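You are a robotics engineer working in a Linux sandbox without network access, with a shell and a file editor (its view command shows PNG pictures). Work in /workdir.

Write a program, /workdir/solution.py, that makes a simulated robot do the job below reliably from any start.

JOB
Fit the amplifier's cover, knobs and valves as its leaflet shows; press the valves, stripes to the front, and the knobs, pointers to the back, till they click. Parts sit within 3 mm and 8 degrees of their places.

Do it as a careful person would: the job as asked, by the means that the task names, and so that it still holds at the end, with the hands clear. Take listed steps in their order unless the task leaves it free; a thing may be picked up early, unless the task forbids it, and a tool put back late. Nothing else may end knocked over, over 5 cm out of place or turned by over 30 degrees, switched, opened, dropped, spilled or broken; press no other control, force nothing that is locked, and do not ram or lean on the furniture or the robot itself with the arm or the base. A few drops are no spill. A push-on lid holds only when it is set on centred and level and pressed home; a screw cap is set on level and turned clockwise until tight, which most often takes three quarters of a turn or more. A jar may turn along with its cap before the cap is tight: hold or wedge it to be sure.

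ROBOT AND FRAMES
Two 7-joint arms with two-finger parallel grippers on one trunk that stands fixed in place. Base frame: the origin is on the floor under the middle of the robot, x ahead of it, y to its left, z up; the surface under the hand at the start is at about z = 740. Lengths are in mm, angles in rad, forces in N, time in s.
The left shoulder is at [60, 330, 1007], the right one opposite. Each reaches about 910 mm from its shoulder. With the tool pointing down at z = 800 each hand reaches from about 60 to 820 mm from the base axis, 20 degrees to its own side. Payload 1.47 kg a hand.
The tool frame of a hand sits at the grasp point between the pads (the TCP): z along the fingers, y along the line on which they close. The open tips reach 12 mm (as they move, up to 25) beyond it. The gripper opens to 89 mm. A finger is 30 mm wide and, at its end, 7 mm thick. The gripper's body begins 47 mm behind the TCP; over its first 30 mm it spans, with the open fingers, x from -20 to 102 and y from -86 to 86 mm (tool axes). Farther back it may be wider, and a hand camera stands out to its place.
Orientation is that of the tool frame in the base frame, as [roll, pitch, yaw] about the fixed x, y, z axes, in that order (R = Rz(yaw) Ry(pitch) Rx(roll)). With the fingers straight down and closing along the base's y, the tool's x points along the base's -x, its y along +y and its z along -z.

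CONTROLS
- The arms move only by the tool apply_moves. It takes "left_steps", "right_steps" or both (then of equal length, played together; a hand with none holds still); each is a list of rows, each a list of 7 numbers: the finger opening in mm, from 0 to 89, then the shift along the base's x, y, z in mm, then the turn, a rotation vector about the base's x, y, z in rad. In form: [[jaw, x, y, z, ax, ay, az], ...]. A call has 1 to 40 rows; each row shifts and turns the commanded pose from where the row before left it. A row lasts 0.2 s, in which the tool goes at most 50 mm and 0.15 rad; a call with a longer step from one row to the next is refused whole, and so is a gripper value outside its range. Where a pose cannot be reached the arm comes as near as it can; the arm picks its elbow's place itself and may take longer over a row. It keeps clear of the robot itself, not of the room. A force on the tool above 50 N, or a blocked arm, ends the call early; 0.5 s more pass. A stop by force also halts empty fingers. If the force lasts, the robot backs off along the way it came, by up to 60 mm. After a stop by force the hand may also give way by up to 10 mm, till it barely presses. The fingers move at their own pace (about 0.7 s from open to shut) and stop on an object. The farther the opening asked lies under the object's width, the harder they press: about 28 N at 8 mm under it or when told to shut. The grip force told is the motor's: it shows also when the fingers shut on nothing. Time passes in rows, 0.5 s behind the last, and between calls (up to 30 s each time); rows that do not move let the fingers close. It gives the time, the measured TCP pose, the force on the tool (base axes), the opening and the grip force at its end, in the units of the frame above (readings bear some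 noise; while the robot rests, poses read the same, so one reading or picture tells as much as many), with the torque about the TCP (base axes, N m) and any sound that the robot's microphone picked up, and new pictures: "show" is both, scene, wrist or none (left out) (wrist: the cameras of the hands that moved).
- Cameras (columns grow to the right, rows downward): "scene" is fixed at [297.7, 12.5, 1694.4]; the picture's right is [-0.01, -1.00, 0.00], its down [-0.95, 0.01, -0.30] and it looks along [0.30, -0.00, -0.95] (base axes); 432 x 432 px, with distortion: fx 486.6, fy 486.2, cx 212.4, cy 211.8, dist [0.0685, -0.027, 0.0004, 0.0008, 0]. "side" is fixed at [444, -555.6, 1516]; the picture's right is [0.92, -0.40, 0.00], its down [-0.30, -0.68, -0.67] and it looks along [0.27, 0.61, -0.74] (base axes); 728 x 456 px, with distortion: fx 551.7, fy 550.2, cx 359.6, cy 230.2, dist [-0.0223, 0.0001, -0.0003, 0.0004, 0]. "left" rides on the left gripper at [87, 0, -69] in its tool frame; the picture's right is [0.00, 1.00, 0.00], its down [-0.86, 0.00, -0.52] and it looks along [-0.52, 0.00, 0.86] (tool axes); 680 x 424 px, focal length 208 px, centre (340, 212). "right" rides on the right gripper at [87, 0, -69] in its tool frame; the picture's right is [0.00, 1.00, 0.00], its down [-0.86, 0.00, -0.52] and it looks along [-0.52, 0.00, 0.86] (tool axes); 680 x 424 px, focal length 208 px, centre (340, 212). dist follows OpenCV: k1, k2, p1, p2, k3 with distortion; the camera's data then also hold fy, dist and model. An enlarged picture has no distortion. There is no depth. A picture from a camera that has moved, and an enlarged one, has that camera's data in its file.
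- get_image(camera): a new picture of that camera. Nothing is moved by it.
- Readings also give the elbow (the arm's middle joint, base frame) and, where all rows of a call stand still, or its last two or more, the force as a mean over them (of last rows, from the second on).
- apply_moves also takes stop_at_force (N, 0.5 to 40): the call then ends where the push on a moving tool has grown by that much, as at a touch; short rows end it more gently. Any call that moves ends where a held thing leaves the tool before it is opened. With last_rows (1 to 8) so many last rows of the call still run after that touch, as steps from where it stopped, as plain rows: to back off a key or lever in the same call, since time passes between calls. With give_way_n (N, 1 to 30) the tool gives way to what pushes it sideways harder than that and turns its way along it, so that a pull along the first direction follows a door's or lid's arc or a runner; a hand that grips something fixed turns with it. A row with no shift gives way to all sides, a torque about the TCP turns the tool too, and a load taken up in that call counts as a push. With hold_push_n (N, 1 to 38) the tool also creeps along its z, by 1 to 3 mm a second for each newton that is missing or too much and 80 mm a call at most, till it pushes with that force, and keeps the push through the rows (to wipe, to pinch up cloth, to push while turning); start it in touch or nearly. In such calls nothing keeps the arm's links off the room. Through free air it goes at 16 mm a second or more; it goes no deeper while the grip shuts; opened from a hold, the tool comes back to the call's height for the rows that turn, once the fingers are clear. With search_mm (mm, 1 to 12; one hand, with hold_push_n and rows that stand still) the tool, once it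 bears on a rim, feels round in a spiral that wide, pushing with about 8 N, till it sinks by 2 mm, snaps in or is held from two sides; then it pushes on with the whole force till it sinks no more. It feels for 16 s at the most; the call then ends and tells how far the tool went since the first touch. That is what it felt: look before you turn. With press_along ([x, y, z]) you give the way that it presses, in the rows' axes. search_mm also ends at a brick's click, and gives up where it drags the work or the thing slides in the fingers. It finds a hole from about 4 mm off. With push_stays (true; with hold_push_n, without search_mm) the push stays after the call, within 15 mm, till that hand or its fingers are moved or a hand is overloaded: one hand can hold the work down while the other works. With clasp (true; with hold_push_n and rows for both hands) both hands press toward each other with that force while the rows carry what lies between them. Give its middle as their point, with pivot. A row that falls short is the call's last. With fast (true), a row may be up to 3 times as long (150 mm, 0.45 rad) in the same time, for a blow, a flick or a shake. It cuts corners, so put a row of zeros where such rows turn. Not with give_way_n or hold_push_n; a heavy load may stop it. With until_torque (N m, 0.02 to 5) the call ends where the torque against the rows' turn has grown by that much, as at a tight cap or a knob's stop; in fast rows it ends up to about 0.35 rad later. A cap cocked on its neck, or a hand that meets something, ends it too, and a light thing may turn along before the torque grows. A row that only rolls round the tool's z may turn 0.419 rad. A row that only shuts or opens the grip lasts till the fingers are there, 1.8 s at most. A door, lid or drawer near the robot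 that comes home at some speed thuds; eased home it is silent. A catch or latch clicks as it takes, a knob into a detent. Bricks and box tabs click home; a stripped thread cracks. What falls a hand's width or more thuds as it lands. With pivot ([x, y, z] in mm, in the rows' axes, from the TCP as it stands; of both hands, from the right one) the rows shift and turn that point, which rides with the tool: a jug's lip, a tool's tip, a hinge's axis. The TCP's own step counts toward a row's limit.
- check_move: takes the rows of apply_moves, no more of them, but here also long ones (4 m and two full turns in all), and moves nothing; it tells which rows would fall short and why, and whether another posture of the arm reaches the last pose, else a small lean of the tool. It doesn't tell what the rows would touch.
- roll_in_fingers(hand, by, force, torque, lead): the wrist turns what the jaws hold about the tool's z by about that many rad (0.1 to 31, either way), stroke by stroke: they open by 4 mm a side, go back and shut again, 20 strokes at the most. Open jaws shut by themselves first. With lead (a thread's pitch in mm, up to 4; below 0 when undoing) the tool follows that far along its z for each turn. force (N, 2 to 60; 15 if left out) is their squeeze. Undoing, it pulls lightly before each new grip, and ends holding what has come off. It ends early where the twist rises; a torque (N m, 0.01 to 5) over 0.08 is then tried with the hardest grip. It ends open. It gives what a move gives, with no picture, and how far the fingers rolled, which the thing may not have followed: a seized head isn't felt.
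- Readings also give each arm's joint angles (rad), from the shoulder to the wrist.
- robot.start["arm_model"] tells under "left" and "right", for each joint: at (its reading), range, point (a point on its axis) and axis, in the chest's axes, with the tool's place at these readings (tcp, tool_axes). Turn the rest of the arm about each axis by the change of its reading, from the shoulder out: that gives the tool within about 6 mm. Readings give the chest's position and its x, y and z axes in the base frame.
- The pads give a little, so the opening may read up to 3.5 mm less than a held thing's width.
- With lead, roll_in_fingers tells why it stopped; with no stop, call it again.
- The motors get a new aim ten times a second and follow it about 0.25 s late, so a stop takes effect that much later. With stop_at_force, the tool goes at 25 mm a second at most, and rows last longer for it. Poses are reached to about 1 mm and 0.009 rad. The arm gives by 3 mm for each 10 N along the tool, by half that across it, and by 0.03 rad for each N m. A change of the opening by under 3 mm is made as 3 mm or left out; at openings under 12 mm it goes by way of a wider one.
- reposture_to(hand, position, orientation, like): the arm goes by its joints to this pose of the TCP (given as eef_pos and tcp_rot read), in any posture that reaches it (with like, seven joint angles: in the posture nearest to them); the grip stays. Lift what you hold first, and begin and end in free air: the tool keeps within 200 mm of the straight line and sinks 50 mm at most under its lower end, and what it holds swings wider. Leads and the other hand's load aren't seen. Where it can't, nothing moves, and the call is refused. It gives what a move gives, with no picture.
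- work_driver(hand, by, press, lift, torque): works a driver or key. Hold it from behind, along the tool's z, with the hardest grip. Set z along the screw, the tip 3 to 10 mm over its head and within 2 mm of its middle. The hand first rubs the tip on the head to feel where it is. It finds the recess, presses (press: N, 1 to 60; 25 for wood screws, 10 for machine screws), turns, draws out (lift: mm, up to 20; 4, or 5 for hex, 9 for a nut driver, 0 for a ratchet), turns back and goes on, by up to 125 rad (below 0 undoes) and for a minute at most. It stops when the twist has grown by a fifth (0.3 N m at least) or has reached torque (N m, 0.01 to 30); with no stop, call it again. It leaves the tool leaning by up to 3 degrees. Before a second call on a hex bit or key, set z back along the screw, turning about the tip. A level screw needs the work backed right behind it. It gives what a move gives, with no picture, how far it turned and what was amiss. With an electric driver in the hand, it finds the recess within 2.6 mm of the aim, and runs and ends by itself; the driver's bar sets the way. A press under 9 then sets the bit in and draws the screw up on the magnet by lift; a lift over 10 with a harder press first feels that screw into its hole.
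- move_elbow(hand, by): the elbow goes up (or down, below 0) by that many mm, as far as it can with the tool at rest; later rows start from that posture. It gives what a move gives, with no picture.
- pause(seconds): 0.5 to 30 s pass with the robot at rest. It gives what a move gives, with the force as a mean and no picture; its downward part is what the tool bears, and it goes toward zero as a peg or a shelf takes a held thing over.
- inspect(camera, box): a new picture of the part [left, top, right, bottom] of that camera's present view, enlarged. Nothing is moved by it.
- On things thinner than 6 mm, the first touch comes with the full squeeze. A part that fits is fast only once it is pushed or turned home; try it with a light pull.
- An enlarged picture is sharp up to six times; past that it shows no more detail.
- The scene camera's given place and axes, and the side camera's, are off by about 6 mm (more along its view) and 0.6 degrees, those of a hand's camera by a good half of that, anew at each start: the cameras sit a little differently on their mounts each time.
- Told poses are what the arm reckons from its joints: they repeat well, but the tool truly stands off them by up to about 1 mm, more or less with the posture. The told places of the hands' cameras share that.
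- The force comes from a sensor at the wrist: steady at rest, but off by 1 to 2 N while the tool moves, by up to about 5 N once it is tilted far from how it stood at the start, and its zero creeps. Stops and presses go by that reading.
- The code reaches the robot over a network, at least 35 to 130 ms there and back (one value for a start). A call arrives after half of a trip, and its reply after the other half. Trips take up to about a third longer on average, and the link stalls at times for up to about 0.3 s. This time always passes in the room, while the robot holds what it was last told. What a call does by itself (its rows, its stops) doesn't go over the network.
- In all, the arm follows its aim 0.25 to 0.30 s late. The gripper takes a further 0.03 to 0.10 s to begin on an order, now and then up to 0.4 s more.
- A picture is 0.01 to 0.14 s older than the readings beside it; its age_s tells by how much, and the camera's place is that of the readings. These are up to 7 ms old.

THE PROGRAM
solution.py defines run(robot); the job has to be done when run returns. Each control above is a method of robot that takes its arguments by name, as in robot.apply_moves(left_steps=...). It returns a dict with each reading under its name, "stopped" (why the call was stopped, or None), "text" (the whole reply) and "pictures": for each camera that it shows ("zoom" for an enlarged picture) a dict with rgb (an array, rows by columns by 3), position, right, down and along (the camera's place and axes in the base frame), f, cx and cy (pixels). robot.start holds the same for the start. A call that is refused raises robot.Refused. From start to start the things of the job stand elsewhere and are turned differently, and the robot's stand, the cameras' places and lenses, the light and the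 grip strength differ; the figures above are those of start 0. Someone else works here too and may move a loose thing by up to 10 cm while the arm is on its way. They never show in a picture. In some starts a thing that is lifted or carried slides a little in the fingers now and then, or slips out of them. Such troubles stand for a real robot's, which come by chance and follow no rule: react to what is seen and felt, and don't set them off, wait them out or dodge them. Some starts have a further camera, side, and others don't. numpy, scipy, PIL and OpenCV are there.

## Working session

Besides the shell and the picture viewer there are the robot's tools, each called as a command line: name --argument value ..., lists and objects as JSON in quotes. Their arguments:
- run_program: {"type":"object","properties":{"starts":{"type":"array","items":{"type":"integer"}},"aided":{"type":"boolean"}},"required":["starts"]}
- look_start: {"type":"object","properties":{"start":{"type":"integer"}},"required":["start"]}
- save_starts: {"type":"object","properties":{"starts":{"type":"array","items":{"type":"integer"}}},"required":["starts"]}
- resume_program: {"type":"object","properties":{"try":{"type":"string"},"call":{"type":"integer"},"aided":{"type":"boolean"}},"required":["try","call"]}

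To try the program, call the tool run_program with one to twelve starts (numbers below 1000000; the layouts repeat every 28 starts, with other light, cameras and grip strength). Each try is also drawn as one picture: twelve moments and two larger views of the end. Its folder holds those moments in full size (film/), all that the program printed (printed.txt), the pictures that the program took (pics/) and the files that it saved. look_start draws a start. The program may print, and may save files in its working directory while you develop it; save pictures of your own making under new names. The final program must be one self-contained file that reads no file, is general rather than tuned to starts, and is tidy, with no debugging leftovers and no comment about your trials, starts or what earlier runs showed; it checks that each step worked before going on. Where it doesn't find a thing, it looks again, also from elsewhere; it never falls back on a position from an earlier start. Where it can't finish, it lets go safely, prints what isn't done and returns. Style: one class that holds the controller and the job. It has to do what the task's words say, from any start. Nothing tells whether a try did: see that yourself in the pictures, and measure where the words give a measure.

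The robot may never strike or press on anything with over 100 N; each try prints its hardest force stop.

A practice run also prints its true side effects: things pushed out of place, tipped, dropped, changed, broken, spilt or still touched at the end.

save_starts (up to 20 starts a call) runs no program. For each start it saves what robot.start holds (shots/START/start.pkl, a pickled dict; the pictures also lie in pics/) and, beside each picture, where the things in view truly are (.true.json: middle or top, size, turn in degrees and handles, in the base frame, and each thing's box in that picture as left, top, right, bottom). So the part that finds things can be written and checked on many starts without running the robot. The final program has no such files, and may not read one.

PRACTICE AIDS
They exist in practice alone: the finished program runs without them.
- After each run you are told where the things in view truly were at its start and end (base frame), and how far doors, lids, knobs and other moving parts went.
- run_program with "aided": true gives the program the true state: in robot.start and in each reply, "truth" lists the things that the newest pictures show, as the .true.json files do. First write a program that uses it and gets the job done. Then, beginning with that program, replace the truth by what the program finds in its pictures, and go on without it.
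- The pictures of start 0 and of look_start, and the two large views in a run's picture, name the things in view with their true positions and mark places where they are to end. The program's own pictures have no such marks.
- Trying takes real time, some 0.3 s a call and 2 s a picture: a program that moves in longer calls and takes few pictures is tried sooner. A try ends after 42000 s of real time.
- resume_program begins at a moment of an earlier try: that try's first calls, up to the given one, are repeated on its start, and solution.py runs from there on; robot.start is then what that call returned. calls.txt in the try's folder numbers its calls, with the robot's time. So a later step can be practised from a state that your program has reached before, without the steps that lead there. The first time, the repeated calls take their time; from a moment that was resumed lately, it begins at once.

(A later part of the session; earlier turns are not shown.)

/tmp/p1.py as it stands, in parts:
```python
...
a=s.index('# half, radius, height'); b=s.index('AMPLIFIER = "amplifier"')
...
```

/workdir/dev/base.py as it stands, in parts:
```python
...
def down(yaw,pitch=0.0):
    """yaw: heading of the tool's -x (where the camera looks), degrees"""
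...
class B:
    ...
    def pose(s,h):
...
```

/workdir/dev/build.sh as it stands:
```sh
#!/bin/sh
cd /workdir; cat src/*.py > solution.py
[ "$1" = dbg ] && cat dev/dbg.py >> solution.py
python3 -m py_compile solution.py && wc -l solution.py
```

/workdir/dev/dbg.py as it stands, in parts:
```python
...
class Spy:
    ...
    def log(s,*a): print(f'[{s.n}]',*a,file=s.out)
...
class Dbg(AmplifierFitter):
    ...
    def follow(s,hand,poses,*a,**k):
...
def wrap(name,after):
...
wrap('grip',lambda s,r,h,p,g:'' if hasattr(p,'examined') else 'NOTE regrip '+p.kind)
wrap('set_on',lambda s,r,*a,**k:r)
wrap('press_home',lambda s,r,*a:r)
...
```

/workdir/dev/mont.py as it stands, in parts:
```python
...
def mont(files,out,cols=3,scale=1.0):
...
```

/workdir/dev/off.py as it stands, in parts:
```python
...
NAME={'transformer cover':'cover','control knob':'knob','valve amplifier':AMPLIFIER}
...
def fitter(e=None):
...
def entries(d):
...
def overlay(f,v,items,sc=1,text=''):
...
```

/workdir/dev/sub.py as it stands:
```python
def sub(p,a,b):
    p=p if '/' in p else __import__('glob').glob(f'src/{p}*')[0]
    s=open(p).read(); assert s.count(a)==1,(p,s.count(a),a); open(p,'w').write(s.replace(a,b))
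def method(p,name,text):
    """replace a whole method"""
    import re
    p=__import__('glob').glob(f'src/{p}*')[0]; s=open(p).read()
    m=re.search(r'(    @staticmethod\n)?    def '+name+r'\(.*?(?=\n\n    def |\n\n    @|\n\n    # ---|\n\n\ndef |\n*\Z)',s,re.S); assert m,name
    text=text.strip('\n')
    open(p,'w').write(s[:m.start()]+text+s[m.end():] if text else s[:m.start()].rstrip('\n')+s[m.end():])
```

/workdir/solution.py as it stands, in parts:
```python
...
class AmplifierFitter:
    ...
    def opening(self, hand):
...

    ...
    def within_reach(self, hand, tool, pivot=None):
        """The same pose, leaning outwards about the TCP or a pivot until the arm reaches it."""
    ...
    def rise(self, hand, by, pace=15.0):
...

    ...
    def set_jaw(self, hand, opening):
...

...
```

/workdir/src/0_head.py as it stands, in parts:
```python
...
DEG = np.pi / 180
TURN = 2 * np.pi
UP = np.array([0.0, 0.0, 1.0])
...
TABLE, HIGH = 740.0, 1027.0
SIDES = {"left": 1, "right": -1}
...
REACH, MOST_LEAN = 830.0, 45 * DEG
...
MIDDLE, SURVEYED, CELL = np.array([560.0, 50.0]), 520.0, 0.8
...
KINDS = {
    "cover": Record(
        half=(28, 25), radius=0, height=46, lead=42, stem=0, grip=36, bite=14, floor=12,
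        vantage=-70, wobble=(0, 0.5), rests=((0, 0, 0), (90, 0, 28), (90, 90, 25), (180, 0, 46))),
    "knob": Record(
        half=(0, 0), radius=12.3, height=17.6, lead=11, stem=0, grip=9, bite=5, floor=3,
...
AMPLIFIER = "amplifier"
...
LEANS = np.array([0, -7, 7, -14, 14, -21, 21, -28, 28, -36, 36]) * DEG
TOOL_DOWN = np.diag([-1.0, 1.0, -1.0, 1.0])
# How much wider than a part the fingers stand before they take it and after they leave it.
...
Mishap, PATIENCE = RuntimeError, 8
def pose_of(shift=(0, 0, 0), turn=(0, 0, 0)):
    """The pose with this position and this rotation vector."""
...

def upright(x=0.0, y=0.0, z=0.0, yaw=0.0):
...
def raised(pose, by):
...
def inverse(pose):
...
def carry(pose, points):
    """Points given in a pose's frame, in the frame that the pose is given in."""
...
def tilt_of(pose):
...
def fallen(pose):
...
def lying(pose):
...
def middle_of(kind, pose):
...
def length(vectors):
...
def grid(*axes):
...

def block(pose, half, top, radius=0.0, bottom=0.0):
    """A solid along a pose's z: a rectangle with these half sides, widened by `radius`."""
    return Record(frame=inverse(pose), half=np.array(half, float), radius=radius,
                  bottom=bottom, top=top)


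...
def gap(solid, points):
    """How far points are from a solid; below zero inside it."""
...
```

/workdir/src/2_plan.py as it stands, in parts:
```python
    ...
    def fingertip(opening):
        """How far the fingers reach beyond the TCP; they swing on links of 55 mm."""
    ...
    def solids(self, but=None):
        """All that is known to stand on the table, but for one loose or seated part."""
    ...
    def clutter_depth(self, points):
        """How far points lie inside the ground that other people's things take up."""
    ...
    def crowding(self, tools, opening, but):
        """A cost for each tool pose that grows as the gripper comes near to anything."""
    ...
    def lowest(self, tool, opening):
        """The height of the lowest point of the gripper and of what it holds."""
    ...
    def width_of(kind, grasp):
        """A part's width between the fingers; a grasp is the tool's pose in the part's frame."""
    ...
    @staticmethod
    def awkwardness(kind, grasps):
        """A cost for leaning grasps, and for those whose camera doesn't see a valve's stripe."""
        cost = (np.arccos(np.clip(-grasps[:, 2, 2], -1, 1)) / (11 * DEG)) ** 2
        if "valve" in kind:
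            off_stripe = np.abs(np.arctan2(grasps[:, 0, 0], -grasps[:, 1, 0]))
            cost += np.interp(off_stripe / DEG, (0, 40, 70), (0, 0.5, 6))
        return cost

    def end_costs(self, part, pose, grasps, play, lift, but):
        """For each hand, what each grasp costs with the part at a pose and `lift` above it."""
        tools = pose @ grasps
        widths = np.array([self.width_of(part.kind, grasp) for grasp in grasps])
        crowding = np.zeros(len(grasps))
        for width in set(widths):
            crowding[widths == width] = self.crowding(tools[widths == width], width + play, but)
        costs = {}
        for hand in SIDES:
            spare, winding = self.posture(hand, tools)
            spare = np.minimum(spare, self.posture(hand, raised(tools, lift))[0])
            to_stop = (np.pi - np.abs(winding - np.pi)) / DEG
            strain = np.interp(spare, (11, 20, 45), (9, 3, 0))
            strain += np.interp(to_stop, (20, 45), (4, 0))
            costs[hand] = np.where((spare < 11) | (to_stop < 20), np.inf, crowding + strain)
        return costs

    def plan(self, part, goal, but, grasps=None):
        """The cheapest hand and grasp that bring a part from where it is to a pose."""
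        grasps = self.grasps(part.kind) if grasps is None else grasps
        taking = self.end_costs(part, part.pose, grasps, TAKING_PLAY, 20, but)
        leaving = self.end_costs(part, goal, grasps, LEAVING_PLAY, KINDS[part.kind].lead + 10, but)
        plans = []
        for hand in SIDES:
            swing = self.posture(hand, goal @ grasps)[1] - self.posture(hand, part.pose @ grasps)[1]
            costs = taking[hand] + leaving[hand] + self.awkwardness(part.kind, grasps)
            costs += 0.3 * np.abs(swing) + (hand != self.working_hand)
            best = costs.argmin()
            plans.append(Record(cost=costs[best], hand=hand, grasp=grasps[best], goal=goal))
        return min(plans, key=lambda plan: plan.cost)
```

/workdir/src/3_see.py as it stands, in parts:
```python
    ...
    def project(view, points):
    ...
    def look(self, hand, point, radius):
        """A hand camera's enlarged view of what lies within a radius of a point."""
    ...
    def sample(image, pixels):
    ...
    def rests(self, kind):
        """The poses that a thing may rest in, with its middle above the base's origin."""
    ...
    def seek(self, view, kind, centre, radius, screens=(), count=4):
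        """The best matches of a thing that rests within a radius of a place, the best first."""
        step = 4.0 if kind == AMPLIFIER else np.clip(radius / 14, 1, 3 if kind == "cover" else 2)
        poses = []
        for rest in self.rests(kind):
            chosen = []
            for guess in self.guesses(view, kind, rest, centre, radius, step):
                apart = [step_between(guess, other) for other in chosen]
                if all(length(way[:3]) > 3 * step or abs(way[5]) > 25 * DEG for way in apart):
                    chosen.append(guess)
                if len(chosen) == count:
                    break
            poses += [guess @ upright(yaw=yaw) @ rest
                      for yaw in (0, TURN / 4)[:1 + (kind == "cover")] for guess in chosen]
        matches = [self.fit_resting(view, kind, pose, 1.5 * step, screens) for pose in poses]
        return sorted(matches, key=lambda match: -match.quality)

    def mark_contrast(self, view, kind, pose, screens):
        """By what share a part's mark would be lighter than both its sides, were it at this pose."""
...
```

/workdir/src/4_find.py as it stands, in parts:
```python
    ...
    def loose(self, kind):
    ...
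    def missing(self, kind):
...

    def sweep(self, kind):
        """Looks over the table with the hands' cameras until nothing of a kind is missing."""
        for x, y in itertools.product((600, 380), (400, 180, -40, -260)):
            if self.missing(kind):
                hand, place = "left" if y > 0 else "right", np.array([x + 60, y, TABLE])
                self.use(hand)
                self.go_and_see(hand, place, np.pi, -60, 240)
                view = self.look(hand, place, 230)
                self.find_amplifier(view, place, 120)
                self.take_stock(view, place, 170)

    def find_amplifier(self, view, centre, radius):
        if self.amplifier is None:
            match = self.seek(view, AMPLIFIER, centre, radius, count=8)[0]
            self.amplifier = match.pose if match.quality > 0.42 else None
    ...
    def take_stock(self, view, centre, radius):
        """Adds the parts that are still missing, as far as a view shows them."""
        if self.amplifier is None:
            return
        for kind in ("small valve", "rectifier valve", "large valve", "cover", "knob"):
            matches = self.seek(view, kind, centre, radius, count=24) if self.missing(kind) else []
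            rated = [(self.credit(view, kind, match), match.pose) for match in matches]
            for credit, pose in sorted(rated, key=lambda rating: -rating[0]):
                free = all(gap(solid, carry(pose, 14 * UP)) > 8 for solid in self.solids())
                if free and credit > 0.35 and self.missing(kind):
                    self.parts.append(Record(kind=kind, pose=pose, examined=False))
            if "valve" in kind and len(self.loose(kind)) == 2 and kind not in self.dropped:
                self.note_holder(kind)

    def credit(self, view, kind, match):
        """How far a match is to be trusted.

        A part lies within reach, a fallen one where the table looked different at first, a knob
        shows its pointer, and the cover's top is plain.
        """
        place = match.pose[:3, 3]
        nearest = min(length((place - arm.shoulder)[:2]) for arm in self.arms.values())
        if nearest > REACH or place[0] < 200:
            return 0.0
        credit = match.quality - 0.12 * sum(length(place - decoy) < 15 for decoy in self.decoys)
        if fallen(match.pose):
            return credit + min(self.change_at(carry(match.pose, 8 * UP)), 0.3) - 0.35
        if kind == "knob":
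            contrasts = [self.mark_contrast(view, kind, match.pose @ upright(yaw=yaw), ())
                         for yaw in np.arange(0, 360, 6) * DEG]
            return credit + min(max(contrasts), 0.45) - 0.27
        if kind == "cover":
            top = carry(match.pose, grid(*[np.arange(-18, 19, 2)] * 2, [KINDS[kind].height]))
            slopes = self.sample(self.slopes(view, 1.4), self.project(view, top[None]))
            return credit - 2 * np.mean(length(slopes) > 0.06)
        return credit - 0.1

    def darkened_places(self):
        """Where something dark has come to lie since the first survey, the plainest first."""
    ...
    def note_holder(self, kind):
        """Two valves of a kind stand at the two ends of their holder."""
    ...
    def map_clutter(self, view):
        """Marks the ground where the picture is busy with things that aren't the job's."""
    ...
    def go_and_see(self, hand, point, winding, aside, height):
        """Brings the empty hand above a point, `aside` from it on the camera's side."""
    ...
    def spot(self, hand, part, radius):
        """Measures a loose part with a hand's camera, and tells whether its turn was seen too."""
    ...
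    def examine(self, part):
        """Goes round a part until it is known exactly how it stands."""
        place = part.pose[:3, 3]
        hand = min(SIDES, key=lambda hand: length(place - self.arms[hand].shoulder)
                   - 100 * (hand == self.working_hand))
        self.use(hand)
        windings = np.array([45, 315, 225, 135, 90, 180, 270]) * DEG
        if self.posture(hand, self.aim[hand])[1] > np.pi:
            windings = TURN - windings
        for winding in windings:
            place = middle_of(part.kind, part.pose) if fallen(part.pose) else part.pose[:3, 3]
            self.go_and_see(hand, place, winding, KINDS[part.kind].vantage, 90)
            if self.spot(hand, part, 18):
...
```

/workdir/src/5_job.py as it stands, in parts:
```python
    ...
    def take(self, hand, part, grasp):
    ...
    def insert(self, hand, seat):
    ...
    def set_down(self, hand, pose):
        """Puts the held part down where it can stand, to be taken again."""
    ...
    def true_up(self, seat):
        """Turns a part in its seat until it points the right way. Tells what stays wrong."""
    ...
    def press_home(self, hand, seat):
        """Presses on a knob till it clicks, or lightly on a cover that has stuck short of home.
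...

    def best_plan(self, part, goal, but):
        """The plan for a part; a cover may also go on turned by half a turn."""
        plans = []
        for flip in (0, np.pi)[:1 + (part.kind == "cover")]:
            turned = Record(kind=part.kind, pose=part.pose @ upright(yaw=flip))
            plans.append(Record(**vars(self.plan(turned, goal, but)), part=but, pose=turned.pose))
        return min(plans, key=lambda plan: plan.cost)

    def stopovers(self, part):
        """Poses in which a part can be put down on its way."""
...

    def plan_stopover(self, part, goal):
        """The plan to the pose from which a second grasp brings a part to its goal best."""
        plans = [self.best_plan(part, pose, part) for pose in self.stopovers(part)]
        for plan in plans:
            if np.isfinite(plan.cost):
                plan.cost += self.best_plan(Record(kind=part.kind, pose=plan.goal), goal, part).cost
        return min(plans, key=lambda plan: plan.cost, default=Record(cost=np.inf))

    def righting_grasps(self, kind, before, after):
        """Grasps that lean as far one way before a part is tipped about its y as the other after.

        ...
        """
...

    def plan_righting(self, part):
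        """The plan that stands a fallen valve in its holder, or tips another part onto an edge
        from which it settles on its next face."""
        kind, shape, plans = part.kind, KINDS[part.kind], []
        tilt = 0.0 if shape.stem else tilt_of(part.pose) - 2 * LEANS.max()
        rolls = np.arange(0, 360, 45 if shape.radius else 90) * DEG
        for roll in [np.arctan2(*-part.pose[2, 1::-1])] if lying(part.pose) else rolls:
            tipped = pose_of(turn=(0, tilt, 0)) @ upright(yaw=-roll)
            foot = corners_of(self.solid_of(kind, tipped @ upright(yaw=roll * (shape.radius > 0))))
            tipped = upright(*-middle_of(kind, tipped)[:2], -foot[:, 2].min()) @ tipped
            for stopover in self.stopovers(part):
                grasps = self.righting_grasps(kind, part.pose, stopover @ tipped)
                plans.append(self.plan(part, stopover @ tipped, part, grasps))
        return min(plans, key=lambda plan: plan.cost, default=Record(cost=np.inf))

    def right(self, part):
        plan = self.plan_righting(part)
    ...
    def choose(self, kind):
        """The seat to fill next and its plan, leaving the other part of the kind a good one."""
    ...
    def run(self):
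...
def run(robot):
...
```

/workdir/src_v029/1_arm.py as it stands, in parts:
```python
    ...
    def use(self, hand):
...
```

```bash
cd /workdir && cat > /tmp/p5.py <<'EOF'
import sys; sys.path.insert(0,'dev')
from sub import *
method('4','sweep','''
    def sweep(self, kind):
        """Looks over the table with the hands' cameras until nothing of a kind is missing."""
        darkened = self.darkened_places() if kind in self.dropped else []
        lookouts = [(place, 45) for place in darkened if self.vacant(place)][:5]
        lookouts += [(place, 170) for place in grid((660, 440), (400, 180, -40, -260), [TABLE])]
        for place, radius in lookouts:
            if self.missing(kind):
                hand = self.use_nearest(place)
                self.go_and_see(hand, place, np.pi, -radius / 3, 70 + radius)
                view = self.look(hand, place, 60 + radius)
                self.find_amplifier(view, place, 120)
                self.take_stock(view, place, radius)
''')
method('4','free','''
    def vacant(self, point):
        """Whether a further part can be at a point: within reach, and clear of all that is known."""
        nearest = min(length((point - arm.shoulder)[:2]) for arm in self.arms.values())
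        clear = all(gap(solid, point) > 8 for solid in self.solids() if not self.is_holder(solid))
        return clear and nearest < REACH and point[0] > 200
''')
sub('4',' if not self.is_holder(solid))',')')
sub('4','''                free = all(gap(solid, carry(pose, 14 * UP)) > 8 for solid in self.solids())
                if free and credit > 0.35 and self.missing(kind):''','''                if credit > least and self.missing(kind) and self.vacant(carry(pose, 14 * UP)):''')
sub('4','''            rated = [(self''','''            least = 0.5 if kind in self.dropped and view is self.overview else 0.35
            rated = [(self''')
method('4','credit','''
    def credit(self, view, kind, match):
        """How far a match is to be trusted. A knob shows its pointer, and the cover's top is plain."""
        place = match.pose[:3, 3]
        credit = match.quality - 0.12 * sum(length(place - decoy) < 15 for decoy in self.decoys)
        if "valve" in kind or fallen(match.pose):
            return credit - 0.1
        if kind == "knob":
            contrasts = [self.mark_contrast(view, kind, match.pose @ upright(yaw=yaw), ())
                         for yaw in np.arange(0, 360, 6) * DEG]
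            return credit + min(max(contrasts), 0.45) - 0.27
        top = carry(match.pose, grid(*[np.arange(-18, 19, 2)] * 2, [KINDS[kind].height]))
        slopes = self.sample(self.slopes(view, 1.4), self.project(view, top[None]))
        return credit - 2 * np.mean(length(slopes) > 0.06)
''')
sub('4','''        place = part.pose[:3, 3]
        hand = min(SIDES, key=lambda hand: length(place - self.arms[hand].shoulder)
                   - 100 * (hand == self.working_hand))
        self.use(hand)
''','''        hand = self.use_nearest(part.pose[:3, 3])
''')
s=open('src/1_arm.py').read().rstrip('\n')
open('src/1_arm.py','w').write(s+'''

    def use_nearest(self, place):
        hand = min(SIDES, key=lambda hand: length(place - self.arms[hand].shoulder)
                   - 100 * (hand == self.working_hand))
        self.use(hand)
        return hand
''')
sub('3','''        """The best matches of a thing that rests within a radius of a place, the best first."""''','''        """The best matches of a thing within a radius of a place, the best first.

        Only a narrow search allows for its having fallen over.
        """''')
sub('3','for rest in self.rests(kind):','for rest in self.rests(kind)[:None if radius < 50 else 1]:')
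EOF
python3 /tmp/p5.py; dev/build.sh; cat > dev/t_fall6.py <<'EOF'
exec(open('dev/off.py').read())
seen=set()
for d in sorted(glob.glob('runs/029_*')):
  E=entries(d); top=[e for e in E if not hasattr(e,'hand')][0]; e0=[e for e in E if hasattr(e,'hand')][0]
  g=fitter(e0); [g.note_holder(k) for k in ('small valve','large valve')]; g.map_clutter(top.view)
  for e in E:
    if e.caller!='run' or not hasattr(e,'hand'): continue
    t=min(e.truth,key=lambda t:length(e.point-t['centre'])); k=NAME.get(t['name'],t['name'])
    if not(80<t['tilt']<100 or t['tilt']>175): continue
    if k!='cover' and (d,tuple(t['centre'])) in seen: continue
    f=fitter(e); f.overview=top.view; f.holders=g.holders; f.dropped[k]=g.loose(k)[0].pose
    p=Record(kind=k,pose=upright(*e.point[:2])@f.rests(k)[0]); f.parts=[q for q in g.parts if q is not g.loose(k)[0] and length((q.pose-p.pose)[:2,3])>60]+[p]
    try: ok=f.spot(e.hand,p,18)
    except Mishap: continue
    seen.add((d,tuple(t['centre']))); t0=time.time(); pl=f.plan_righting(p)
    s=f'{e.run[-3:]} {e.n} {k[:5]} {t["tilt"]} {ok} dir {np.degrees(np.arctan2(p.pose[1,2],p.pose[0,2])):.0f} cost {pl.cost:.0f} {time.time()-t0:.0f}s'
    if np.isfinite(pl.cost):
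        w=f.width_of(k,pl.grasp); a,b=p.pose@pl.grasp,pl.goal@pl.grasp
        s+=f' {pl.hand} lean {np.degrees(np.arcsin(a[2,0])):.0f}/{np.degrees(np.arcsin(b[2,0])):.0f} y {a[2,1]:.1f}/{b[2,1]:.1f} low {f.lowest(a,w)-TABLE:.1f}/{f.lowest(b,w)-TABLE:.1f} tip {carry(pl.grasp,f.fingertip(w)*UP).round()} tilt {tilt_of(pl.goal)/DEG:.0f}'
    print(s,flush=True)
EOF
python3 dev/t_fall6.py
```

```text
1533 solution.py
106 214 small 92 True dir 131 cost 12 0s left lean 56/-36 y 0.0/0.0 low 1.5/28.0 tip [-0. -4. 21.] tilt 0
106 220 knob 98 True dir 145 cost 33 0s right lean 36/-36 y 0.0/-0.0 low 1.9/1.5 tip [0. 1. 7.] tilt 26
112 181 small 92 True dir 51 cost inf 0s
112 190 small 92 True dir -172 cost 22 0s left lean 56/-36 y -0.0/-0.0 low 1.5/28.0 tip [-1.  3. 21.] tilt 0
112 199 knob 180 True dir 0 cost 185 3s right lean -36/36 y 0.0/-0.0 low 1.5/2.5 tip [-0.  4.  6.] tilt 108
112 208 knob 180 True dir 0 cost 173 3s left lean -36/36 y 0.0/-0.0 low 1.5/2.5 tip [ 2. -2.  6.] tilt 108
113 178 cover 90 False dir 47 cost inf 0s
113 181 cover 90 False dir 47 cost inf 0s
113 184 cover 90 False dir 47 cost inf 0s
113 191 large 86 True dir -32 cost inf 0s
113 203 recti 91 True dir 173 cost inf 0s
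113 212 small 92 True dir 47 cost inf 0s
113 224 small 92 True dir -46 cost 35 0s right lean 56/-36 y 0.0/-0.0 low 1.5/28.0 tip [ 0.  4. 21.] tilt 0
113 230 knob 180 True dir 0 cost 190 2s right lean 36/-36 y -0.0/-0.0 low 1.5/2.5 tip [-2. -2.  6.] tilt 108
117 182 cover 90 True dir -89 cost 25 0s right lean -36/36 y -0.0/-0.0 low 13.7/16.3 tip [-5.  0. 19.] tilt 18
117 185 cover 90 False dir -89 cost 26 0s right lean -36/36 y 0.0/-0.0 low 13.7/16.3 tip [ 5.  0. 19.] tilt 18
117 188 cover 90 True dir -89 cost 26 0s right lean -36/36 y 0.0/-0.0 low 13.7/16.3 tip [-5.  0. 19.] tilt 18
117 204 small 92 True dir 71 cost 55 0s right lean -36/56 y 0.0/-0.0 low 1.5/25.7 tip [-0.  0. 23.] tilt 0
117 213 small 92 True dir -44 cost inf 0s
```

```bash
cd /workdir && cat > /tmp/p6.py <<'EOF'
import sys; sys.path.insert(0,'dev')
from sub import *
method('2','awkwardness','')
sub('2','''        crowding = np.zeros(len(grasps))
        for width in set(widths):
            crowding[widths == width] = self.crowding(tools[widths == width], width + play, but)
''','''        leans = np.arccos(np.clip(-tools[:, 2, 2], -1, 1)) / DEG
        common = np.where(leans > 57, np.inf, (leans / 11) ** 2 / 2)
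        for width in set(widths):
            common[widths == width] += self.crowding(tools[widths == width], width + play, but)
''')
sub('2','np.inf, crowding + strain)','np.inf, common + strain)')
sub('2','''        """The cheapest hand and grasp that bring a part from where it is to a pose."""
''','''        """The cheapest hand and grasp that bring a part from where it is to a pose.

        A valve is best held so that the hand's camera sees its stripe.
        """
''')
sub('2','''        plans = []
        for hand in SIDES:
            swing''','''        off_stripe = np.abs(np.arctan2(grasps[:, 0, 0], -grasps[:, 1, 0])) * ("valve" in part.kind)
        blindness = np.interp(off_stripe / DEG, (0, 40, 70), (0, 0.5, 6))
        plans = []
        for hand in SIDES:
            swing''')
sub('2','self.awkwardness(part.kind, grasps)','blindness')
sub('2','''    def end_costs(self''','''    def tipping_grasps(self, kind, roll, before, after):
        """Grasps across a fallen part's middle that keep clear of the table at two of its poses."""
        width = self.width_of(kind, upright(yaw=roll))
        grasps = []
        for lean, side in grid(np.arange(-36, 55, 18) * DEG - tilt_of(before), (0, np.pi)):
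            grasp = deepest = (upright(z=KINDS[kind].height / 2, yaw=roll) @ pose_of(turn=(0, lean, 0))
                               @ TOOL_DOWN @ upright(z=6 - self.fingertip(width), yaw=side))
            for pose in (before, after):
                lift = max(0.0, TABLE + 1.5 - self.lowest(pose @ grasp, width))
                grasp = inverse(pose) @ raised(pose @ grasp, lift)
            grasps.append(grasp if length((grasp - deepest)[:3, 3]) < 9 else deepest)
        return np.array(grasps)

    def end_costs(self''')
method('5','righting_grasps','')
method('5','stopovers','''
    def free_places(self, part):
        """A few handy places among the job's things where there is room to put a part down."""
        others = [other.pose for other in self.parts] + [self.amplifier]
        others += [inverse(holder.frame) for holder in self.holders.values()]
        ground = cv2.convexHull(np.array([pose[:2, 3] for pose in others], np.float32))
        places = grid(*[np.arange(middle - 400, middle + 400, 35) for middle in MIDDLE], [TABLE])
        room = np.min([gap(solid, places + 10 * UP) for solid in self.solids(part)], axis=0)
        room = np.minimum(room, -self.clutter_depth(places)) - KINDS[part.kind].height / 2
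        places = [place for place in places[room > 25]
                  if cv2.pointPolygonTest(ground, tuple(place[:2]), True) > -25]
        places.sort(key=lambda place: length(place[:2] - (420, 0)))
        return places[:15:3] + [(*middle_of(part.kind, part.pose)[:2], TABLE)]
''')
sub('5','''        plans = [self.best_plan(part, pose, part) for pose in self.stopovers(part)]
''','''        places = [part.pose[:3, 3]] if "valve" in part.kind else self.free_places(part)
        plans = [self.best_plan(part, upright(*place, yaw), part) for place in places for yaw in YAWS]
''')
sub('5','''goal, part).cost
        return min(plans, key=lambda plan: plan.cost, default=Record(cost=np.inf))''','''goal, part).cost
        return cheapest(plans)''')
sub('5','''pose=turned.pose))
        return min(plans, key=lambda plan: plan.cost)''','''pose=turned.pose))
        return cheapest(plans)''')
sub('2','return min(plans, key=lambda plan: plan.cost)','return cheapest(plans)')
sub('0','''def block(pose''','''def cheapest(plans):
    return min(plans, key=lambda plan: plan.cost)


def block(pose''')
sub('0','''TOOL_DOWN =''','''YAWS = np.arange(0, 360, 30) * DEG
TOOL_DOWN =''')
method('5','plan_righting','''
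    def plan_tipping(self, part, tilt, places, yaws):
        """The plan that puts a fallen part down with this tilt, its top towards one of the yaws."""
        kind, shape, plans = part.kind, KINDS[part.kind], []
        rolls = YAWS[::1 if shape.radius else 3]
        for roll in [np.arctan2(-part.pose[2, 1], -part.pose[2, 0])] if lying(part.pose) else rolls:
            depth = self.width_of(kind, upright(yaw=roll + TURN / 4))
            middle = (depth * np.sin(tilt) + shape.height * abs(np.cos(tilt))) / 2
            tipped = pose_of(middle * UP, (0, tilt, 0)) @ upright(z=-shape.height / 2, yaw=-roll)
            grasps = self.tipping_grasps(kind, roll, part.pose, upright(*places[0]) @ tipped)
            plans += [self.plan(part, upright(*place, yaw) @ tipped, part, grasps)
                      for place in places for yaw in yaws]
        return cheapest(plans)
''')
method('5','right','''
    def plan_righting(self, part):
        """The next step towards standing a fallen part up.

        A valve goes back into its holder. Another part is tipped onto an edge from which it
        settles on its next face. Where no hand can do that, the part is first laid elsewhere.
        """
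        tilt, places = tilt_of(part.pose), self.free_places(part)
        if "valve" in part.kind:
            plan = self.plan_tipping(part, 0.0, [self.dropped[part.kind][:3, 3]], YAWS)
        else:
            plan = self.plan_tipping(part, tilt - 72 * DEG, places, YAWS)
        if np.isfinite(plan.cost):
            return plan
        return self.plan_tipping(part, tilt, places[:-1] or places, YAWS[5:8])
''')
method('5','fit_one','''
    def next_move(self, kind):
        """The plan for a part of a kind, with the seat that it fills or None for a stopover."""
        for part in self.loose(kind):
            if not part.examined:
                self.examine(part)
            if fallen(part.pose):
                return None, self.plan_righting(part)
        seat, plan = self.choose(kind)
        if plan.cost > 40:
            stopover = self.plan_stopover(plan.part, plan.goal)
            if stopover.cost + 15 < plan.cost:
                return None, stopover
        return seat, plan

    def fit_one(self, kind):
        self.sweep(kind)
        if self.amplifier is None or not self.loose(kind):
            raise Mishap(f"no {kind if self.amplifier is not None else AMPLIFIER} is to be found")
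        seat, plan = self.next_move(kind)
        if not np.isfinite(plan.cost):
            raise Mishap(f"no hand can bring a {kind} to its place")
        hand, plan.part.pose = plan.hand, plan.pose
        self.take(hand, plan.part, plan.grasp)
        if seat is None:
            return self.set_down(hand, plan.goal)
        self.insert(hand, seat)
        seat.filled, seat.fault = True, "hasn't clicked"
        if "valve" in kind or self.press_home(hand, seat):
            seat.fault = "couldn't be checked"
            seat.fault = self.true_up(seat)
''')
method('5','best_plan','''
    def best_plan(self, part, goal, but):
        """The plan for a part; a cover may also go on turned by half a turn."""
        return cheapest(self.plan(Record(kind=part.kind, pose=part.pose @ upright(yaw=flip)), goal, but)
                        for flip in (0, np.pi)[:1 + (part.kind == "cover")])
''')
sub('2','''            plans.append(Record(cost=costs[best], hand=hand, grasp=grasps[best], goal=goal))''','''            plans.append(Record(cost=costs[best], hand=hand, grasp=grasps[best], part=but,
                                pose=part.pose, goal=goal))''')
EOF
python3 /tmp/p6.py; dev/build.sh; sed -i 's/tilt {tilt_of(pl.goal)\/DEG:.0f}/tilt {tilt_of(pl.goal)\/DEG:.0f} n{len(f.free_places(p))} {p.pose[:2,3].round()}->{pl.goal[:2,3].round()}/; s/ y {a\[2,1\]:.1f}\/{b\[2,1\]:.1f}//' dev/t_fall6.py; python3 dev/t_fall6.py
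```

```text
1538 solution.py
106 214 small 92 True dir 131 cost 20 0s left lean 54/-38 low 1.5/27.7 tip [-0. -3. 22.] tilt 0 n1 [526. -79.]->[ 614. -154.]
106 220 knob 98 True dir 145 cost 12 1s right lean 36/-36 low 1.9/1.5 tip [0. 1. 7.] tilt 26 n6 [ 486. -218.]->[ 475. -144.]
112 181 small 92 True dir 51 cost inf 0s
112 190 small 92 True dir -172 cost 22 0s left lean -36/56 low 1.5/25.7 tip [ 0. -0. 23.] tilt 0 n2 [ 539. -151.]->[ 641. -137.]
112 199 knob 180 True dir 0 cost 24 10s right lean -36/36 low 1.5/2.5 tip [0. 4. 6.] tilt 108 n5 [ 701. -262.]->[681.  98.]
112 208 knob 180 True dir 0 cost 12 11s right lean 36/-36 low 1.5/2.5 tip [ 2. -3.  6.] tilt 108 n5 [421. -68.]->[398. -66.]
113 178 cover 90 False dir 47 cost 17 1s right lean -18/-18 low 14.3/14.3 tip [-0.  6. 25.] tilt 90 n5 [ 752. -286.]->[ 498. -175.]
113 181 cover 90 False dir 47 cost 16 1s right lean -18/-18 low 14.3/14.3 tip [-0.  6. 25.] tilt 90 n5 [ 751. -286.]->[ 498. -175.]
113 184 cover 90 False dir 47 cost 17 1s right lean -18/-18 low 14.3/14.3 tip [-0.  6. 25.] tilt 90 n5 [ 752. -286.]->[ 498. -175.]
113 191 large 86 True dir -32 cost inf 0s
113 203 recti 91 True dir 173 cost inf 0s
113 212 small 92 True dir 47 cost 13 0s right lean -0/-0 low 5.1/5.3 tip [-0.  6. 27.] tilt 92 n3 [ 490. -341.]->[ 498. -188.]
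113 224 small 92 True dir -46 cost 33 0s right lean 36/-56 low 1.2/1.5 tip [-0. -0. 30.] tilt 0 n3 [ 492. -175.]->[ 589. -251.]
113 230 knob 180 True dir 0 cost 44 8s right lean -18/54 low 2.2/1.5 tip [ 0.  0. 10.] tilt 108 n4 [ 655. -200.]->[ 685. -218.]
117 182 cover 90 True dir -89 cost 12 1s right lean -36/36 low 13.7/16.3 tip [-5.  0. 19.] tilt 18 n6 [697.  30.]->[646. -29.]
117 185 cover 90 False dir -89 cost 12 1s right lean -36/36 low 13.7/16.3 tip [ 5.  0. 19.] tilt 18 n6 [698.  29.]->[646. -29.]
117 188 cover 90 True dir -89 cost 12 1s right lean -36/36 low 13.7/16.3 tip [-5.  0. 19.] tilt 18 n6 [698.  31.]->[646. -29.]
117 204 small 92 True dir 71 cost 26 0s left lean 36/-56 low 1.2/1.5 tip [-0.  0. 30.] tilt 0 n5 [ 362. -198.]->[504. -84.]
117 213 small 92 True dir -44 cost 2 0s right lean -0/-0 low 5.1/5.3 tip [-0. -6. 27.] tilt 92 n4 [357.   9.]->[393. -22.]
```

```bash
cd /workdir && python3 - <<'EOF'
import sys; sys.path.insert(0,'dev')
from sub import *
sub('dev/dbg.py','''wrap('set_on',''','''wrap('plan_righting',lambda s,r,p:f'NOTE {p.kind} cost {r.cost:.0f} {r.hand} tilt {tilt_of(p.pose)/DEG:.0f}->{tilt_of(r.goal)/DEG:.0f} lean {np.degrees(np.arcsin([(p.pose@r.grasp)[2,0],(r.goal@r.grasp)[2,0]])).round()}')
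wrap('set_on',''')
EOF
cat > dev/e3.py <<'EOF'

class Mimic(Dbg):
    todo=['cover','knob','small valve']; flip=True
    def take(f,h,p,g):
        super().take(h,p,g)
        if p.kind in f.todo:
            f.todo.remove(p.kind); rng=np.random.default_rng(int(f.amplifier[0,3])+len(f.todo))
            f.rise(h,50); valve='valve' in p.kind
            lean=np.arcsin(f.aim[h][2,0]); want=(25 if valve else 58)*DEG
            tip=-want if lean<10*DEG else want
            away=(np.array([430,-60,0])-f.aim[h][:3,3])*(1,1,0); away*=valve*45/length(away)
            f.follow(h,[f.within_reach(h,upright(*away)@f.aim[h]@pose_of(turn=(0,-tip,0)))])
            f.set_jaw(h,f.opening(h)+12); f.robot.pause(seconds=2); f.rise(h,30); f.set_jaw(h,0); f.robot.log('NOTE mimic drop',p.kind)
    def plan_righting(f,p):
        if p.kind=='cover' and f.flip and int(f.amplifier[0,3]/8)%2:
            f.flip=False; plan=f.plan_tipping(p,tilt_of(p.pose)+72*DEG,f.free_places(p),YAWS)
            if np.isfinite(plan.cost) and lying(p.pose): f.robot.log('NOTE mimic flip'); return plan
        return super().plan_righting(p)
Dbg=Mimic
EOF
dev/build.sh dbg; cat dev/e3.py >> solution.py
```

```text
1607 solution.py
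```

run_program --starts '[117,119,112,113]' --aided true

```text
start 117: the program ran to its end; ended at 948 s after 312 calls; force stops 0; side effects: none; picture: runs/030_start117/film.png
truly, at the start (base frame, mm): valve amplifier middle [503.0, 93.0, 783.0], turned 179.0 degrees; transformer cover middle [659.0, 9.0, 763.0], turned 64.0 degrees; large valve middle [685.0, 211.0, 790.0], turned -59.0 degrees; large valve middle [537.0, 236.0, 790.0], turned -154.0 degrees; rectifier valve middle [611.0, 223.0, 782.0], turned -129.0 degrees; small valve middle [493.0, -95.0, 777.0], turned -39.0 degrees; small valve middle [433.0, -96.0, 777.0], turned -124.0 degrees; control knob middle [627.0, -186.0, 749.0], turned -154.0 degrees; control knob middle [595.0, -119.0, 749.0], turned -29.0 degrees; gauze panel middle [512.0, -300.0, 787.0], turned -90.0 degrees; short valve holder middle [463.0, -95.0, 748.0], turned -89.0 degrees; gauze panel middle [554.0, -300.0, 787.0], turned -90.0 degrees; gauze panel middle [596.0, -300.0, 787.0], turned -90.0 degrees; gauze panel middle [638.0, -300.0, 787.0], turned -90.0 degrees; panel holder middle [575.0, -300.0, 748.0], turned -90.0 degrees; long valve holder middle [611.0, 223.0, 748.0], turned -99.0 degrees
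truly, at the end (base frame, mm): valve amplifier middle [503.0, 93.0, 783.0], turned 179.0 degrees; transformer cover middle [628.0, 87.0, 763.0], turned -3.0 degrees; large valve middle [685.0, 211.0, 790.0], turned -59.0 degrees; large valve middle [537.0, 236.0, 790.0], turned -154.0 degrees; rectifier valve middle [611.0, 223.0, 782.0], turned -129.0 degrees; small valve middle [493.0, -95.0, 777.0], turned -39.0 degrees; small valve middle [433.0, -96.0, 777.0], turned -124.0 degrees; control knob middle [627.0, -186.0, 749.0], turned -154.0 degrees; control knob middle [595.0, -119.0, 749.0], turned -29.0 degrees; thumb nut middle [469.0, -490.0, 748.0], turned -90.0 degrees; thumb nut middle [469.0, -420.0, 748.0], turned -90.0 degrees; cheese safe frame middle [578.0, -455.0, 797.0], turned -90.0 degrees; gauze panel middle [512.0, -300.0, 787.0], turned -90.0 degrees; gauze panel middle [554.0, -300.0, 787.0], turned -90.0 degrees; gauze panel middle [596.0, -300.0, 787.0], turned -90.0 degrees; panel holder middle [575.0, -300.0, 748.0], turned -90.0 degrees
Interrupted: a part has slipped out of the fingers.
Interrupted: no mark is to be seen on a cover.
Interrupted: no mark is to be seen on a cover.
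Interrupted: no mark is to be seen on a cover.
Interrupted: no mark is to be seen on a cover.
Interrupted: no mark is to be seen on a cover.
Interrupted: no mark is to be seen on a cover.
Interrupted: no mark is to be seen on a cover.
Not done: a cover isn't fitted; a knob isn't fitted; a knob isn't fitted; a large valve isn't fitted; a large valve isn't fitted; a small valve isn't fitted; a small valve isn't fitted; a rectifier valve isn't fitted.
filled 0 calls 312 t 948.4

start 119: the program ran to its end; ended at 791 s after 262 calls; force stops 0; side effects: none; picture: runs/030_start119/film.png
truly, at the start (base frame, mm): valve amplifier middle [502.0, -15.0, 783.0], turned -157.0 degrees; transformer cover middle [708.0, -47.0, 763.0], turned -114.0 degrees; large valve middle [637.0, 196.0, 790.0], turned -47.0 degrees; large valve middle [488.0, 188.0, 790.0], turned -142.0 degrees; rectifier valve middle [563.0, 192.0, 782.0], turned -117.0 degrees; small valve middle [620.0, -150.0, 777.0], turned -40.0 degrees; small valve middle [560.0, -150.0, 777.0], turned -125.0 degrees; control knob middle [618.0, -233.0, 749.0], turned 38.0 degrees; control knob middle [440.0, -171.0, 749.0], turned -24.0 degrees; gauze panel middle [562.0, -350.0, 787.0], turned -90.0 degrees; short valve holder middle [590.0, -150.0, 748.0], turned -90.0 degrees; gauze panel middle [604.0, -350.0, 787.0], turned -90.0 degrees; long valve holder middle [563.0, 192.0, 748.0], turned -87.0 degrees; gauze panel middle [646.0, -350.0, 787.0], turned -90.0 degrees; panel holder middle [625.0, -350.0, 748.0], turned -90.0 degrees; gauze panel middle [688.0, -350.0, 787.0], turned -90.0 degrees
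truly, at the end (base frame, mm): valve amplifier middle [502.0, -15.0, 783.0], turned -157.0 degrees; transformer cover middle [772.0, -73.0, 765.0], turned 152.0 degrees; large valve middle [637.0, 196.0, 790.0], turned -47.0 degrees; large valve middle [488.0, 188.0, 790.0], turned -142.0 degrees; rectifier valve middle [563.0, 192.0, 782.0], turned -117.0 degrees; small valve middle [620.0, -150.0, 777.0], turned -40.0 degrees; small valve middle [560.0, -150.0, 777.0], turned -125.0 degrees; control knob middle [618.0, -233.0, 749.0], turned 38.0 degrees; control knob middle [440.0, -171.0, 749.0], turned -24.0 degrees; thumb nut middle [519.0, -470.0, 748.0], turned -90.0 degrees; thumb nut middle [519.0, -540.0, 748.0], turned -90.0 degrees; gauze panel middle [562.0, -350.0, 787.0], turned -90.0 degrees; gauze panel middle [604.0, -350.0, 787.0], turned -90.0 degrees; cheese safe frame middle [628.0, -505.0, 797.0], turned -90.0 degrees; gauze panel middle [646.0, -350.0, 787.0], turned -90.0 degrees; panel holder middle [625.0, -350.0, 748.0], turned -90.0 degrees
Interrupted: a part has slipped out of the fingers.
Interrupted: no mark is to be seen on a cover.
Interrupted: a cover has moved.
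Interrupted: a cover has moved.
Interrupted: a cover has moved.
Interrupted: a cover has moved.
Interrupted: no mark is to be seen on a cover.
Interrupted: a cover has moved.
Not done: a cover isn't fitted; a knob isn't fitted; a knob isn't fitted; a large valve isn't fitted; a large valve isn't fitted; a small valve isn't fitted; a small valve isn't fitted; a rectifier valve isn't fitted.
filled 0 calls 262 t 790.6

start 112: the program ran to its end; ended at 814 s after 270 calls; force stops 0; side effects: none; picture: runs/030_start112/film.png
truly, at the start (base frame, mm): valve amplifier middle [527.0, 3.0, 783.0], turned -144.0 degrees; transformer cover middle [690.0, -32.0, 763.0], turned 81.0 degrees; large valve middle [686.0, 168.0, 790.0], turned -59.0 degrees; large valve middle [538.0, 192.0, 790.0], turned -154.0 degrees; rectifier valve middle [612.0, 180.0, 782.0], turned -129.0 degrees; small valve middle [637.0, -152.0, 777.0], turned -47.0 degrees; small valve middle [577.0, -145.0, 777.0], turned -132.0 degrees; control knob middle [687.0, -224.0, 749.0], turned -139.0 degrees; control knob middle [455.0, -168.0, 749.0], turned 4.0 degrees; short valve holder middle [607.0, -148.0, 748.0], turned -97.0 degrees; gauze panel middle [562.0, -350.0, 787.0], turned -90.0 degrees; gauze panel middle [604.0, -350.0, 787.0], turned -90.0 degrees; gauze panel middle [646.0, -350.0, 787.0], turned -90.0 degrees; long valve holder middle [612.0, 180.0, 748.0], turned -99.0 degrees; panel holder middle [625.0, -350.0, 748.0], turned -90.0 degrees; gauze panel middle [688.0, -350.0, 787.0], turned -90.0 degrees
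truly, at the end (base frame, mm): valve amplifier middle [527.0, 3.0, 783.0], turned -144.0 degrees; transformer cover middle [684.0, -30.0, 765.0], turned 74.0 degrees; large valve middle [686.0, 168.0, 790.0], turned -59.0 degrees; large valve middle [538.0, 192.0, 790.0], turned -154.0 degrees; rectifier valve middle [612.0, 180.0, 782.0], turned -129.0 degrees; small valve middle [637.0, -152.0, 777.0], turned -47.0 degrees; small valve middle [577.0, -145.0, 777.0], turned -132.0 degrees; control knob middle [687.0, -224.0, 749.0], turned -139.0 degrees; control knob middle [455.0, -168.0, 749.0], turned 4.0 degrees; thumb nut middle [519.0, -470.0, 748.0], turned -90.0 degrees; thumb nut middle [519.0, -540.0, 748.0], turned -90.0 degrees; gauze panel middle [562.0, -350.0, 787.0], turned -90.0 degrees; gauze panel middle [604.0, -350.0, 787.0], turned -90.0 degrees; cheese safe frame middle [628.0, -505.0, 797.0], turned -90.0 degrees; gauze panel middle [646.0, -350.0, 787.0], turned -90.0 degrees; panel holder middle [625.0, -350.0, 748.0], turned -90.0 degrees
Interrupted: a part has slipped out of the fingers.
Interrupted: no mark is to be seen on a cover.
Interrupted: a cover has moved.
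Interrupted: a cover has moved.
Interrupted: a cover has moved.
Interrupted: a cover has moved.
Interrupted: no mark is to be seen on a cover.
Interrupted: a cover has moved.
Not done: a cover isn't fitted; a knob isn't fitted; a knob isn't fitted; a large valve isn't fitted; a large valve isn't fitted; a small valve isn't fitted; a small valve isn't fitted; a rectifier valve isn't fitted.
filled 0 calls 270 t 814.4

start 113: the program ran to its end; ended at 1012 s after 435 calls; force stops 0; side effects: none; picture: runs/030_start113/film.png
truly, at the start (base frame, mm): valve amplifier middle [594.0, -90.0, 783.0], turned 144.0 degrees; transformer cover middle [773.0, -180.0, 763.0], turned 167.0 degrees; large valve middle [708.0, 82.0, 790.0], turned -54.0 degrees; large valve middle [559.0, 91.0, 790.0], turned -149.0 degrees; rectifier valve middle [634.0, 86.0, 782.0], turned -124.0 degrees; small valve middle [593.0, -255.0, 777.0], turned -53.0 degrees; small valve middle [534.0, -241.0, 777.0], turned -138.0 degrees; control knob middle [693.0, -245.0, 749.0], turned -115.0 degrees; control knob middle [465.0, -278.0, 749.0], turned -30.0 degrees; long valve holder middle [634.0, 86.0, 748.0], turned -94.0 degrees; short valve holder middle [563.0, -248.0, 748.0], turned -103.0 degrees; gauze panel middle [562.0, -450.0, 787.0], turned -90.0 degrees; gauze panel middle [604.0, -450.0, 787.0], turned -90.0 degrees; gauze panel middle [646.0, -450.0, 787.0], turned -90.0 degrees; panel holder middle [625.0, -450.0, 748.0], turned -90.0 degrees
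truly, at the end (base frame, mm): valve amplifier middle [594.0, -90.0, 783.0], turned 144.0 degrees; transformer cover middle [787.0, -37.0, 765.0], turned -162.0 degrees; large valve middle [708.0, 82.0, 790.0], turned -54.0 degrees; large valve middle [559.0, 91.0, 790.0], turned -149.0 degrees; rectifier valve middle [634.0, 86.0, 782.0], turned -124.0 degrees; small valve middle [593.0, -255.0, 777.0], turned -53.0 degrees; small valve middle [534.0, -241.0, 777.0], turned -138.0 degrees; control knob middle [693.0, -245.0, 749.0], turned -115.0 degrees; control knob middle [465.0, -278.0, 749.0], turned -30.0 degrees; gauze panel middle [562.0, -450.0, 787.0], turned -90.0 degrees; thumb nut middle [519.0, -570.0, 748.0], turned -90.0 degrees; gauze panel middle [604.0, -450.0, 787.0], turned -90.0 degrees; thumb nut middle [519.0, -640.0, 748.0], turned -90.0 degrees; gauze panel middle [646.0, -450.0, 787.0], turned -90.0 degrees; panel holder middle [625.0, -450.0, 748.0], turned -90.0 degrees; cheese safe frame middle [628.0, -605.0, 797.0], turned -90.0 degrees
Interrupted: a part has slipped out of the fingers.
Interrupted: a cover isn't where it was seen.
Interrupted: a cover has moved.
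Interrupted: a cover has moved.
Interrupted: a cover has moved.
Interrupted: a cover has moved.
Interrupted: the cover didn't go into its seat.
Interrupted: a cover has moved.
Not done: a cover isn't fitted; a knob isn't fitted; a knob isn't fitted; a large valve isn't fitted; a large valve isn't fitted; a small valve isn't fitted; a small valve isn't fitted; a rectifier valve isn't fitted.
filled 0 calls 435 t 1011.9
```

```bash
cd /workdir; for s in 117 119 113; do echo == $s; grep "spot\|plan_r\|set_down\|take\|mimic" runs/030_start$s/log.txt | sed 's/RuntimeError//' | head -14 | cut -c1-130; done
```

```text
== 117
[26] spot left cover True err [1.1 0.2 0. ] yaw -0.1 tilt 0/0 q0.83 
[30] spot left cover True err [-0.1  0.5  0. ] yaw 179.8 tilt 0/0 q0.87 
[33] take left cover w55.9 f28.5 lean0 side180 wind182 t81  
[39] NOTE mimic drop cover
[60] spot left cover False err [ 0.6 -1.   5. ] yaw 90.0 tilt 90/180 q0.85 cpu3
[64] spot left cover False err [1.5 3.6 5. ] yaw 90.1 tilt 90/180 q0.77 cpu3
[67] spot left cover False err [ 0.2 -0.9  2. ] yaw -179.3 tilt 90/180 q0.81 cpu3
[70] spot left cover False err [-0.5 -0.8  2. ] yaw -179.9 tilt 90/180 q0.81 cpu3
[73] spot left cover False err [-0.9  2.   2. ] yaw -179.9 tilt 90/180 q0.83 cpu3
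[76] spot left cover False err [-1.1  0.7  2. ] yaw -179.8 tilt 90/180 q0.98 cpu3
[79] spot left cover False err [-0.9  0.9  2. ] yaw 180.0 tilt 90/180 q0.88 cpu3
[98] spot left cover False err [-1.9 -0.7  2. ] yaw 0.1 tilt 90/180 q0.81 cpu3
[102] spot left cover False err [-1.3 -0.1  2. ] yaw 0.0 tilt 90/180 q0.77 cpu3
[105] spot left cover False err [-0.6  1.4  2. ] yaw 0.2 tilt 90/180 q0.85 cpu4
== 119
[24] spot right cover True err [0.2 0.7 0. ] yaw -179.8 tilt 0/0 q0.76 
[28] spot right cover True err [0.4 0.8 0. ] yaw 0.1 tilt 0/0 q0.83 
[31] take right cover w49.9 f27.9 lean7 side-90 wind224 t80  
[37] NOTE mimic drop cover
[58] spot right cover False err [0.3 1.  0. ] yaw 0.0 tilt 90/90 q0.75 cpu3
[62] spot right cover False err [-3.4  1.3  3. ] yaw -89.8 tilt 90/90 q0.68 
[65] spot right cover False err [-0.   1.1  0. ] yaw 0.1 tilt 90/90 q0.79 
[68] spot right cover False err [0.8 0.9 0. ] yaw 0.2 tilt 90/90 q0.75 
[71] spot right cover False err [0.6 0.7 0. ] yaw -0.1 tilt 90/90 q0.82 
[74] spot right cover False err [0.8 1.7 0. ] yaw 0.3 tilt 90/90 q0.75 cpu3
[77] spot right cover False err [1.1 0.9 0. ] yaw 0.2 tilt 90/90 q0.67 
[96] spot right cover True err [ 2.3  1.  -2. ] yaw 0.1 tilt 0/90 q0.71 
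[100] spot right cover False err [1.1 0.3 0. ] yaw 0.2 tilt 90/90 q1.00 
[100] take RAISED ('a cover has moved') q0.00
== 113
[26] spot right cover True err [-0.1  0.9  0. ] yaw -0.2 tilt 0/0 q0.82 
[30] spot right cover True err [ 0.2  0.8 -0. ] yaw -0.3 tilt 0/0 q0.92 
[38] take right cover w50.2 f28.2 lean21 side-90 wind150 t85  
[44] NOTE mimic drop cover
[66] spot right cover False err [-0.4 -0.1  0. ] yaw -0.2 tilt 90/90 q0.62 cpu3
[70] spot right cover False err [-0.5  0.2  0. ] yaw 0.3 tilt 90/90 q0.58 cpu3
[73] spot right cover False err [2.1 1.5 3. ] yaw -90.2 tilt 90/90 q0.60 cpu3
[76] spot right cover True err [-1.5  1.5 -2. ] yaw 179.8 tilt 0/90 q0.81 cpu3
[80] spot RAISED ("a cover isn't where it was seen") q0.15
[80] take RAISED ("a cover isn't where it was seen") q0.15
[100] spot right cover False err [0.2 0.7 0. ] yaw -179.6 tilt 90/90 q0.87 cpu4
[104] spot right cover False err [-0.5  0.2  0. ] yaw -179.9 tilt 90/90 q0.89 cpu4
[107] spot right cover False err [-0.6 -0.1  0. ] yaw -179.8 tilt 90/90 q0.75 
[110] spot right cover False err [-0.5 -0.2  0. ] yaw -179.7 tilt 90/90 q0.71 
```

```bash
cd /workdir; cat > dev/t_fall1.py <<'EOF'
exec(open('dev/off.py').read())
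f=fitter(); ims=[]
for s,ns in ((117,(60,64,67,76)),(119,(58,62,65,68,96,100)),(113,(66,76))):
    E=entries(f'030_start{s}')
    for n in ns:
        e=[e for e in E if e.n==n][0]; ims.append(overlay(f,e.view,[],.6,f'{s} {n} eye {(e.view.pose[:3,3]-e.point).round()}'))
mont(ims,'view/b.png',4)
EOF
python3 dev/t_fall1.py
```

```text
(no output)
```

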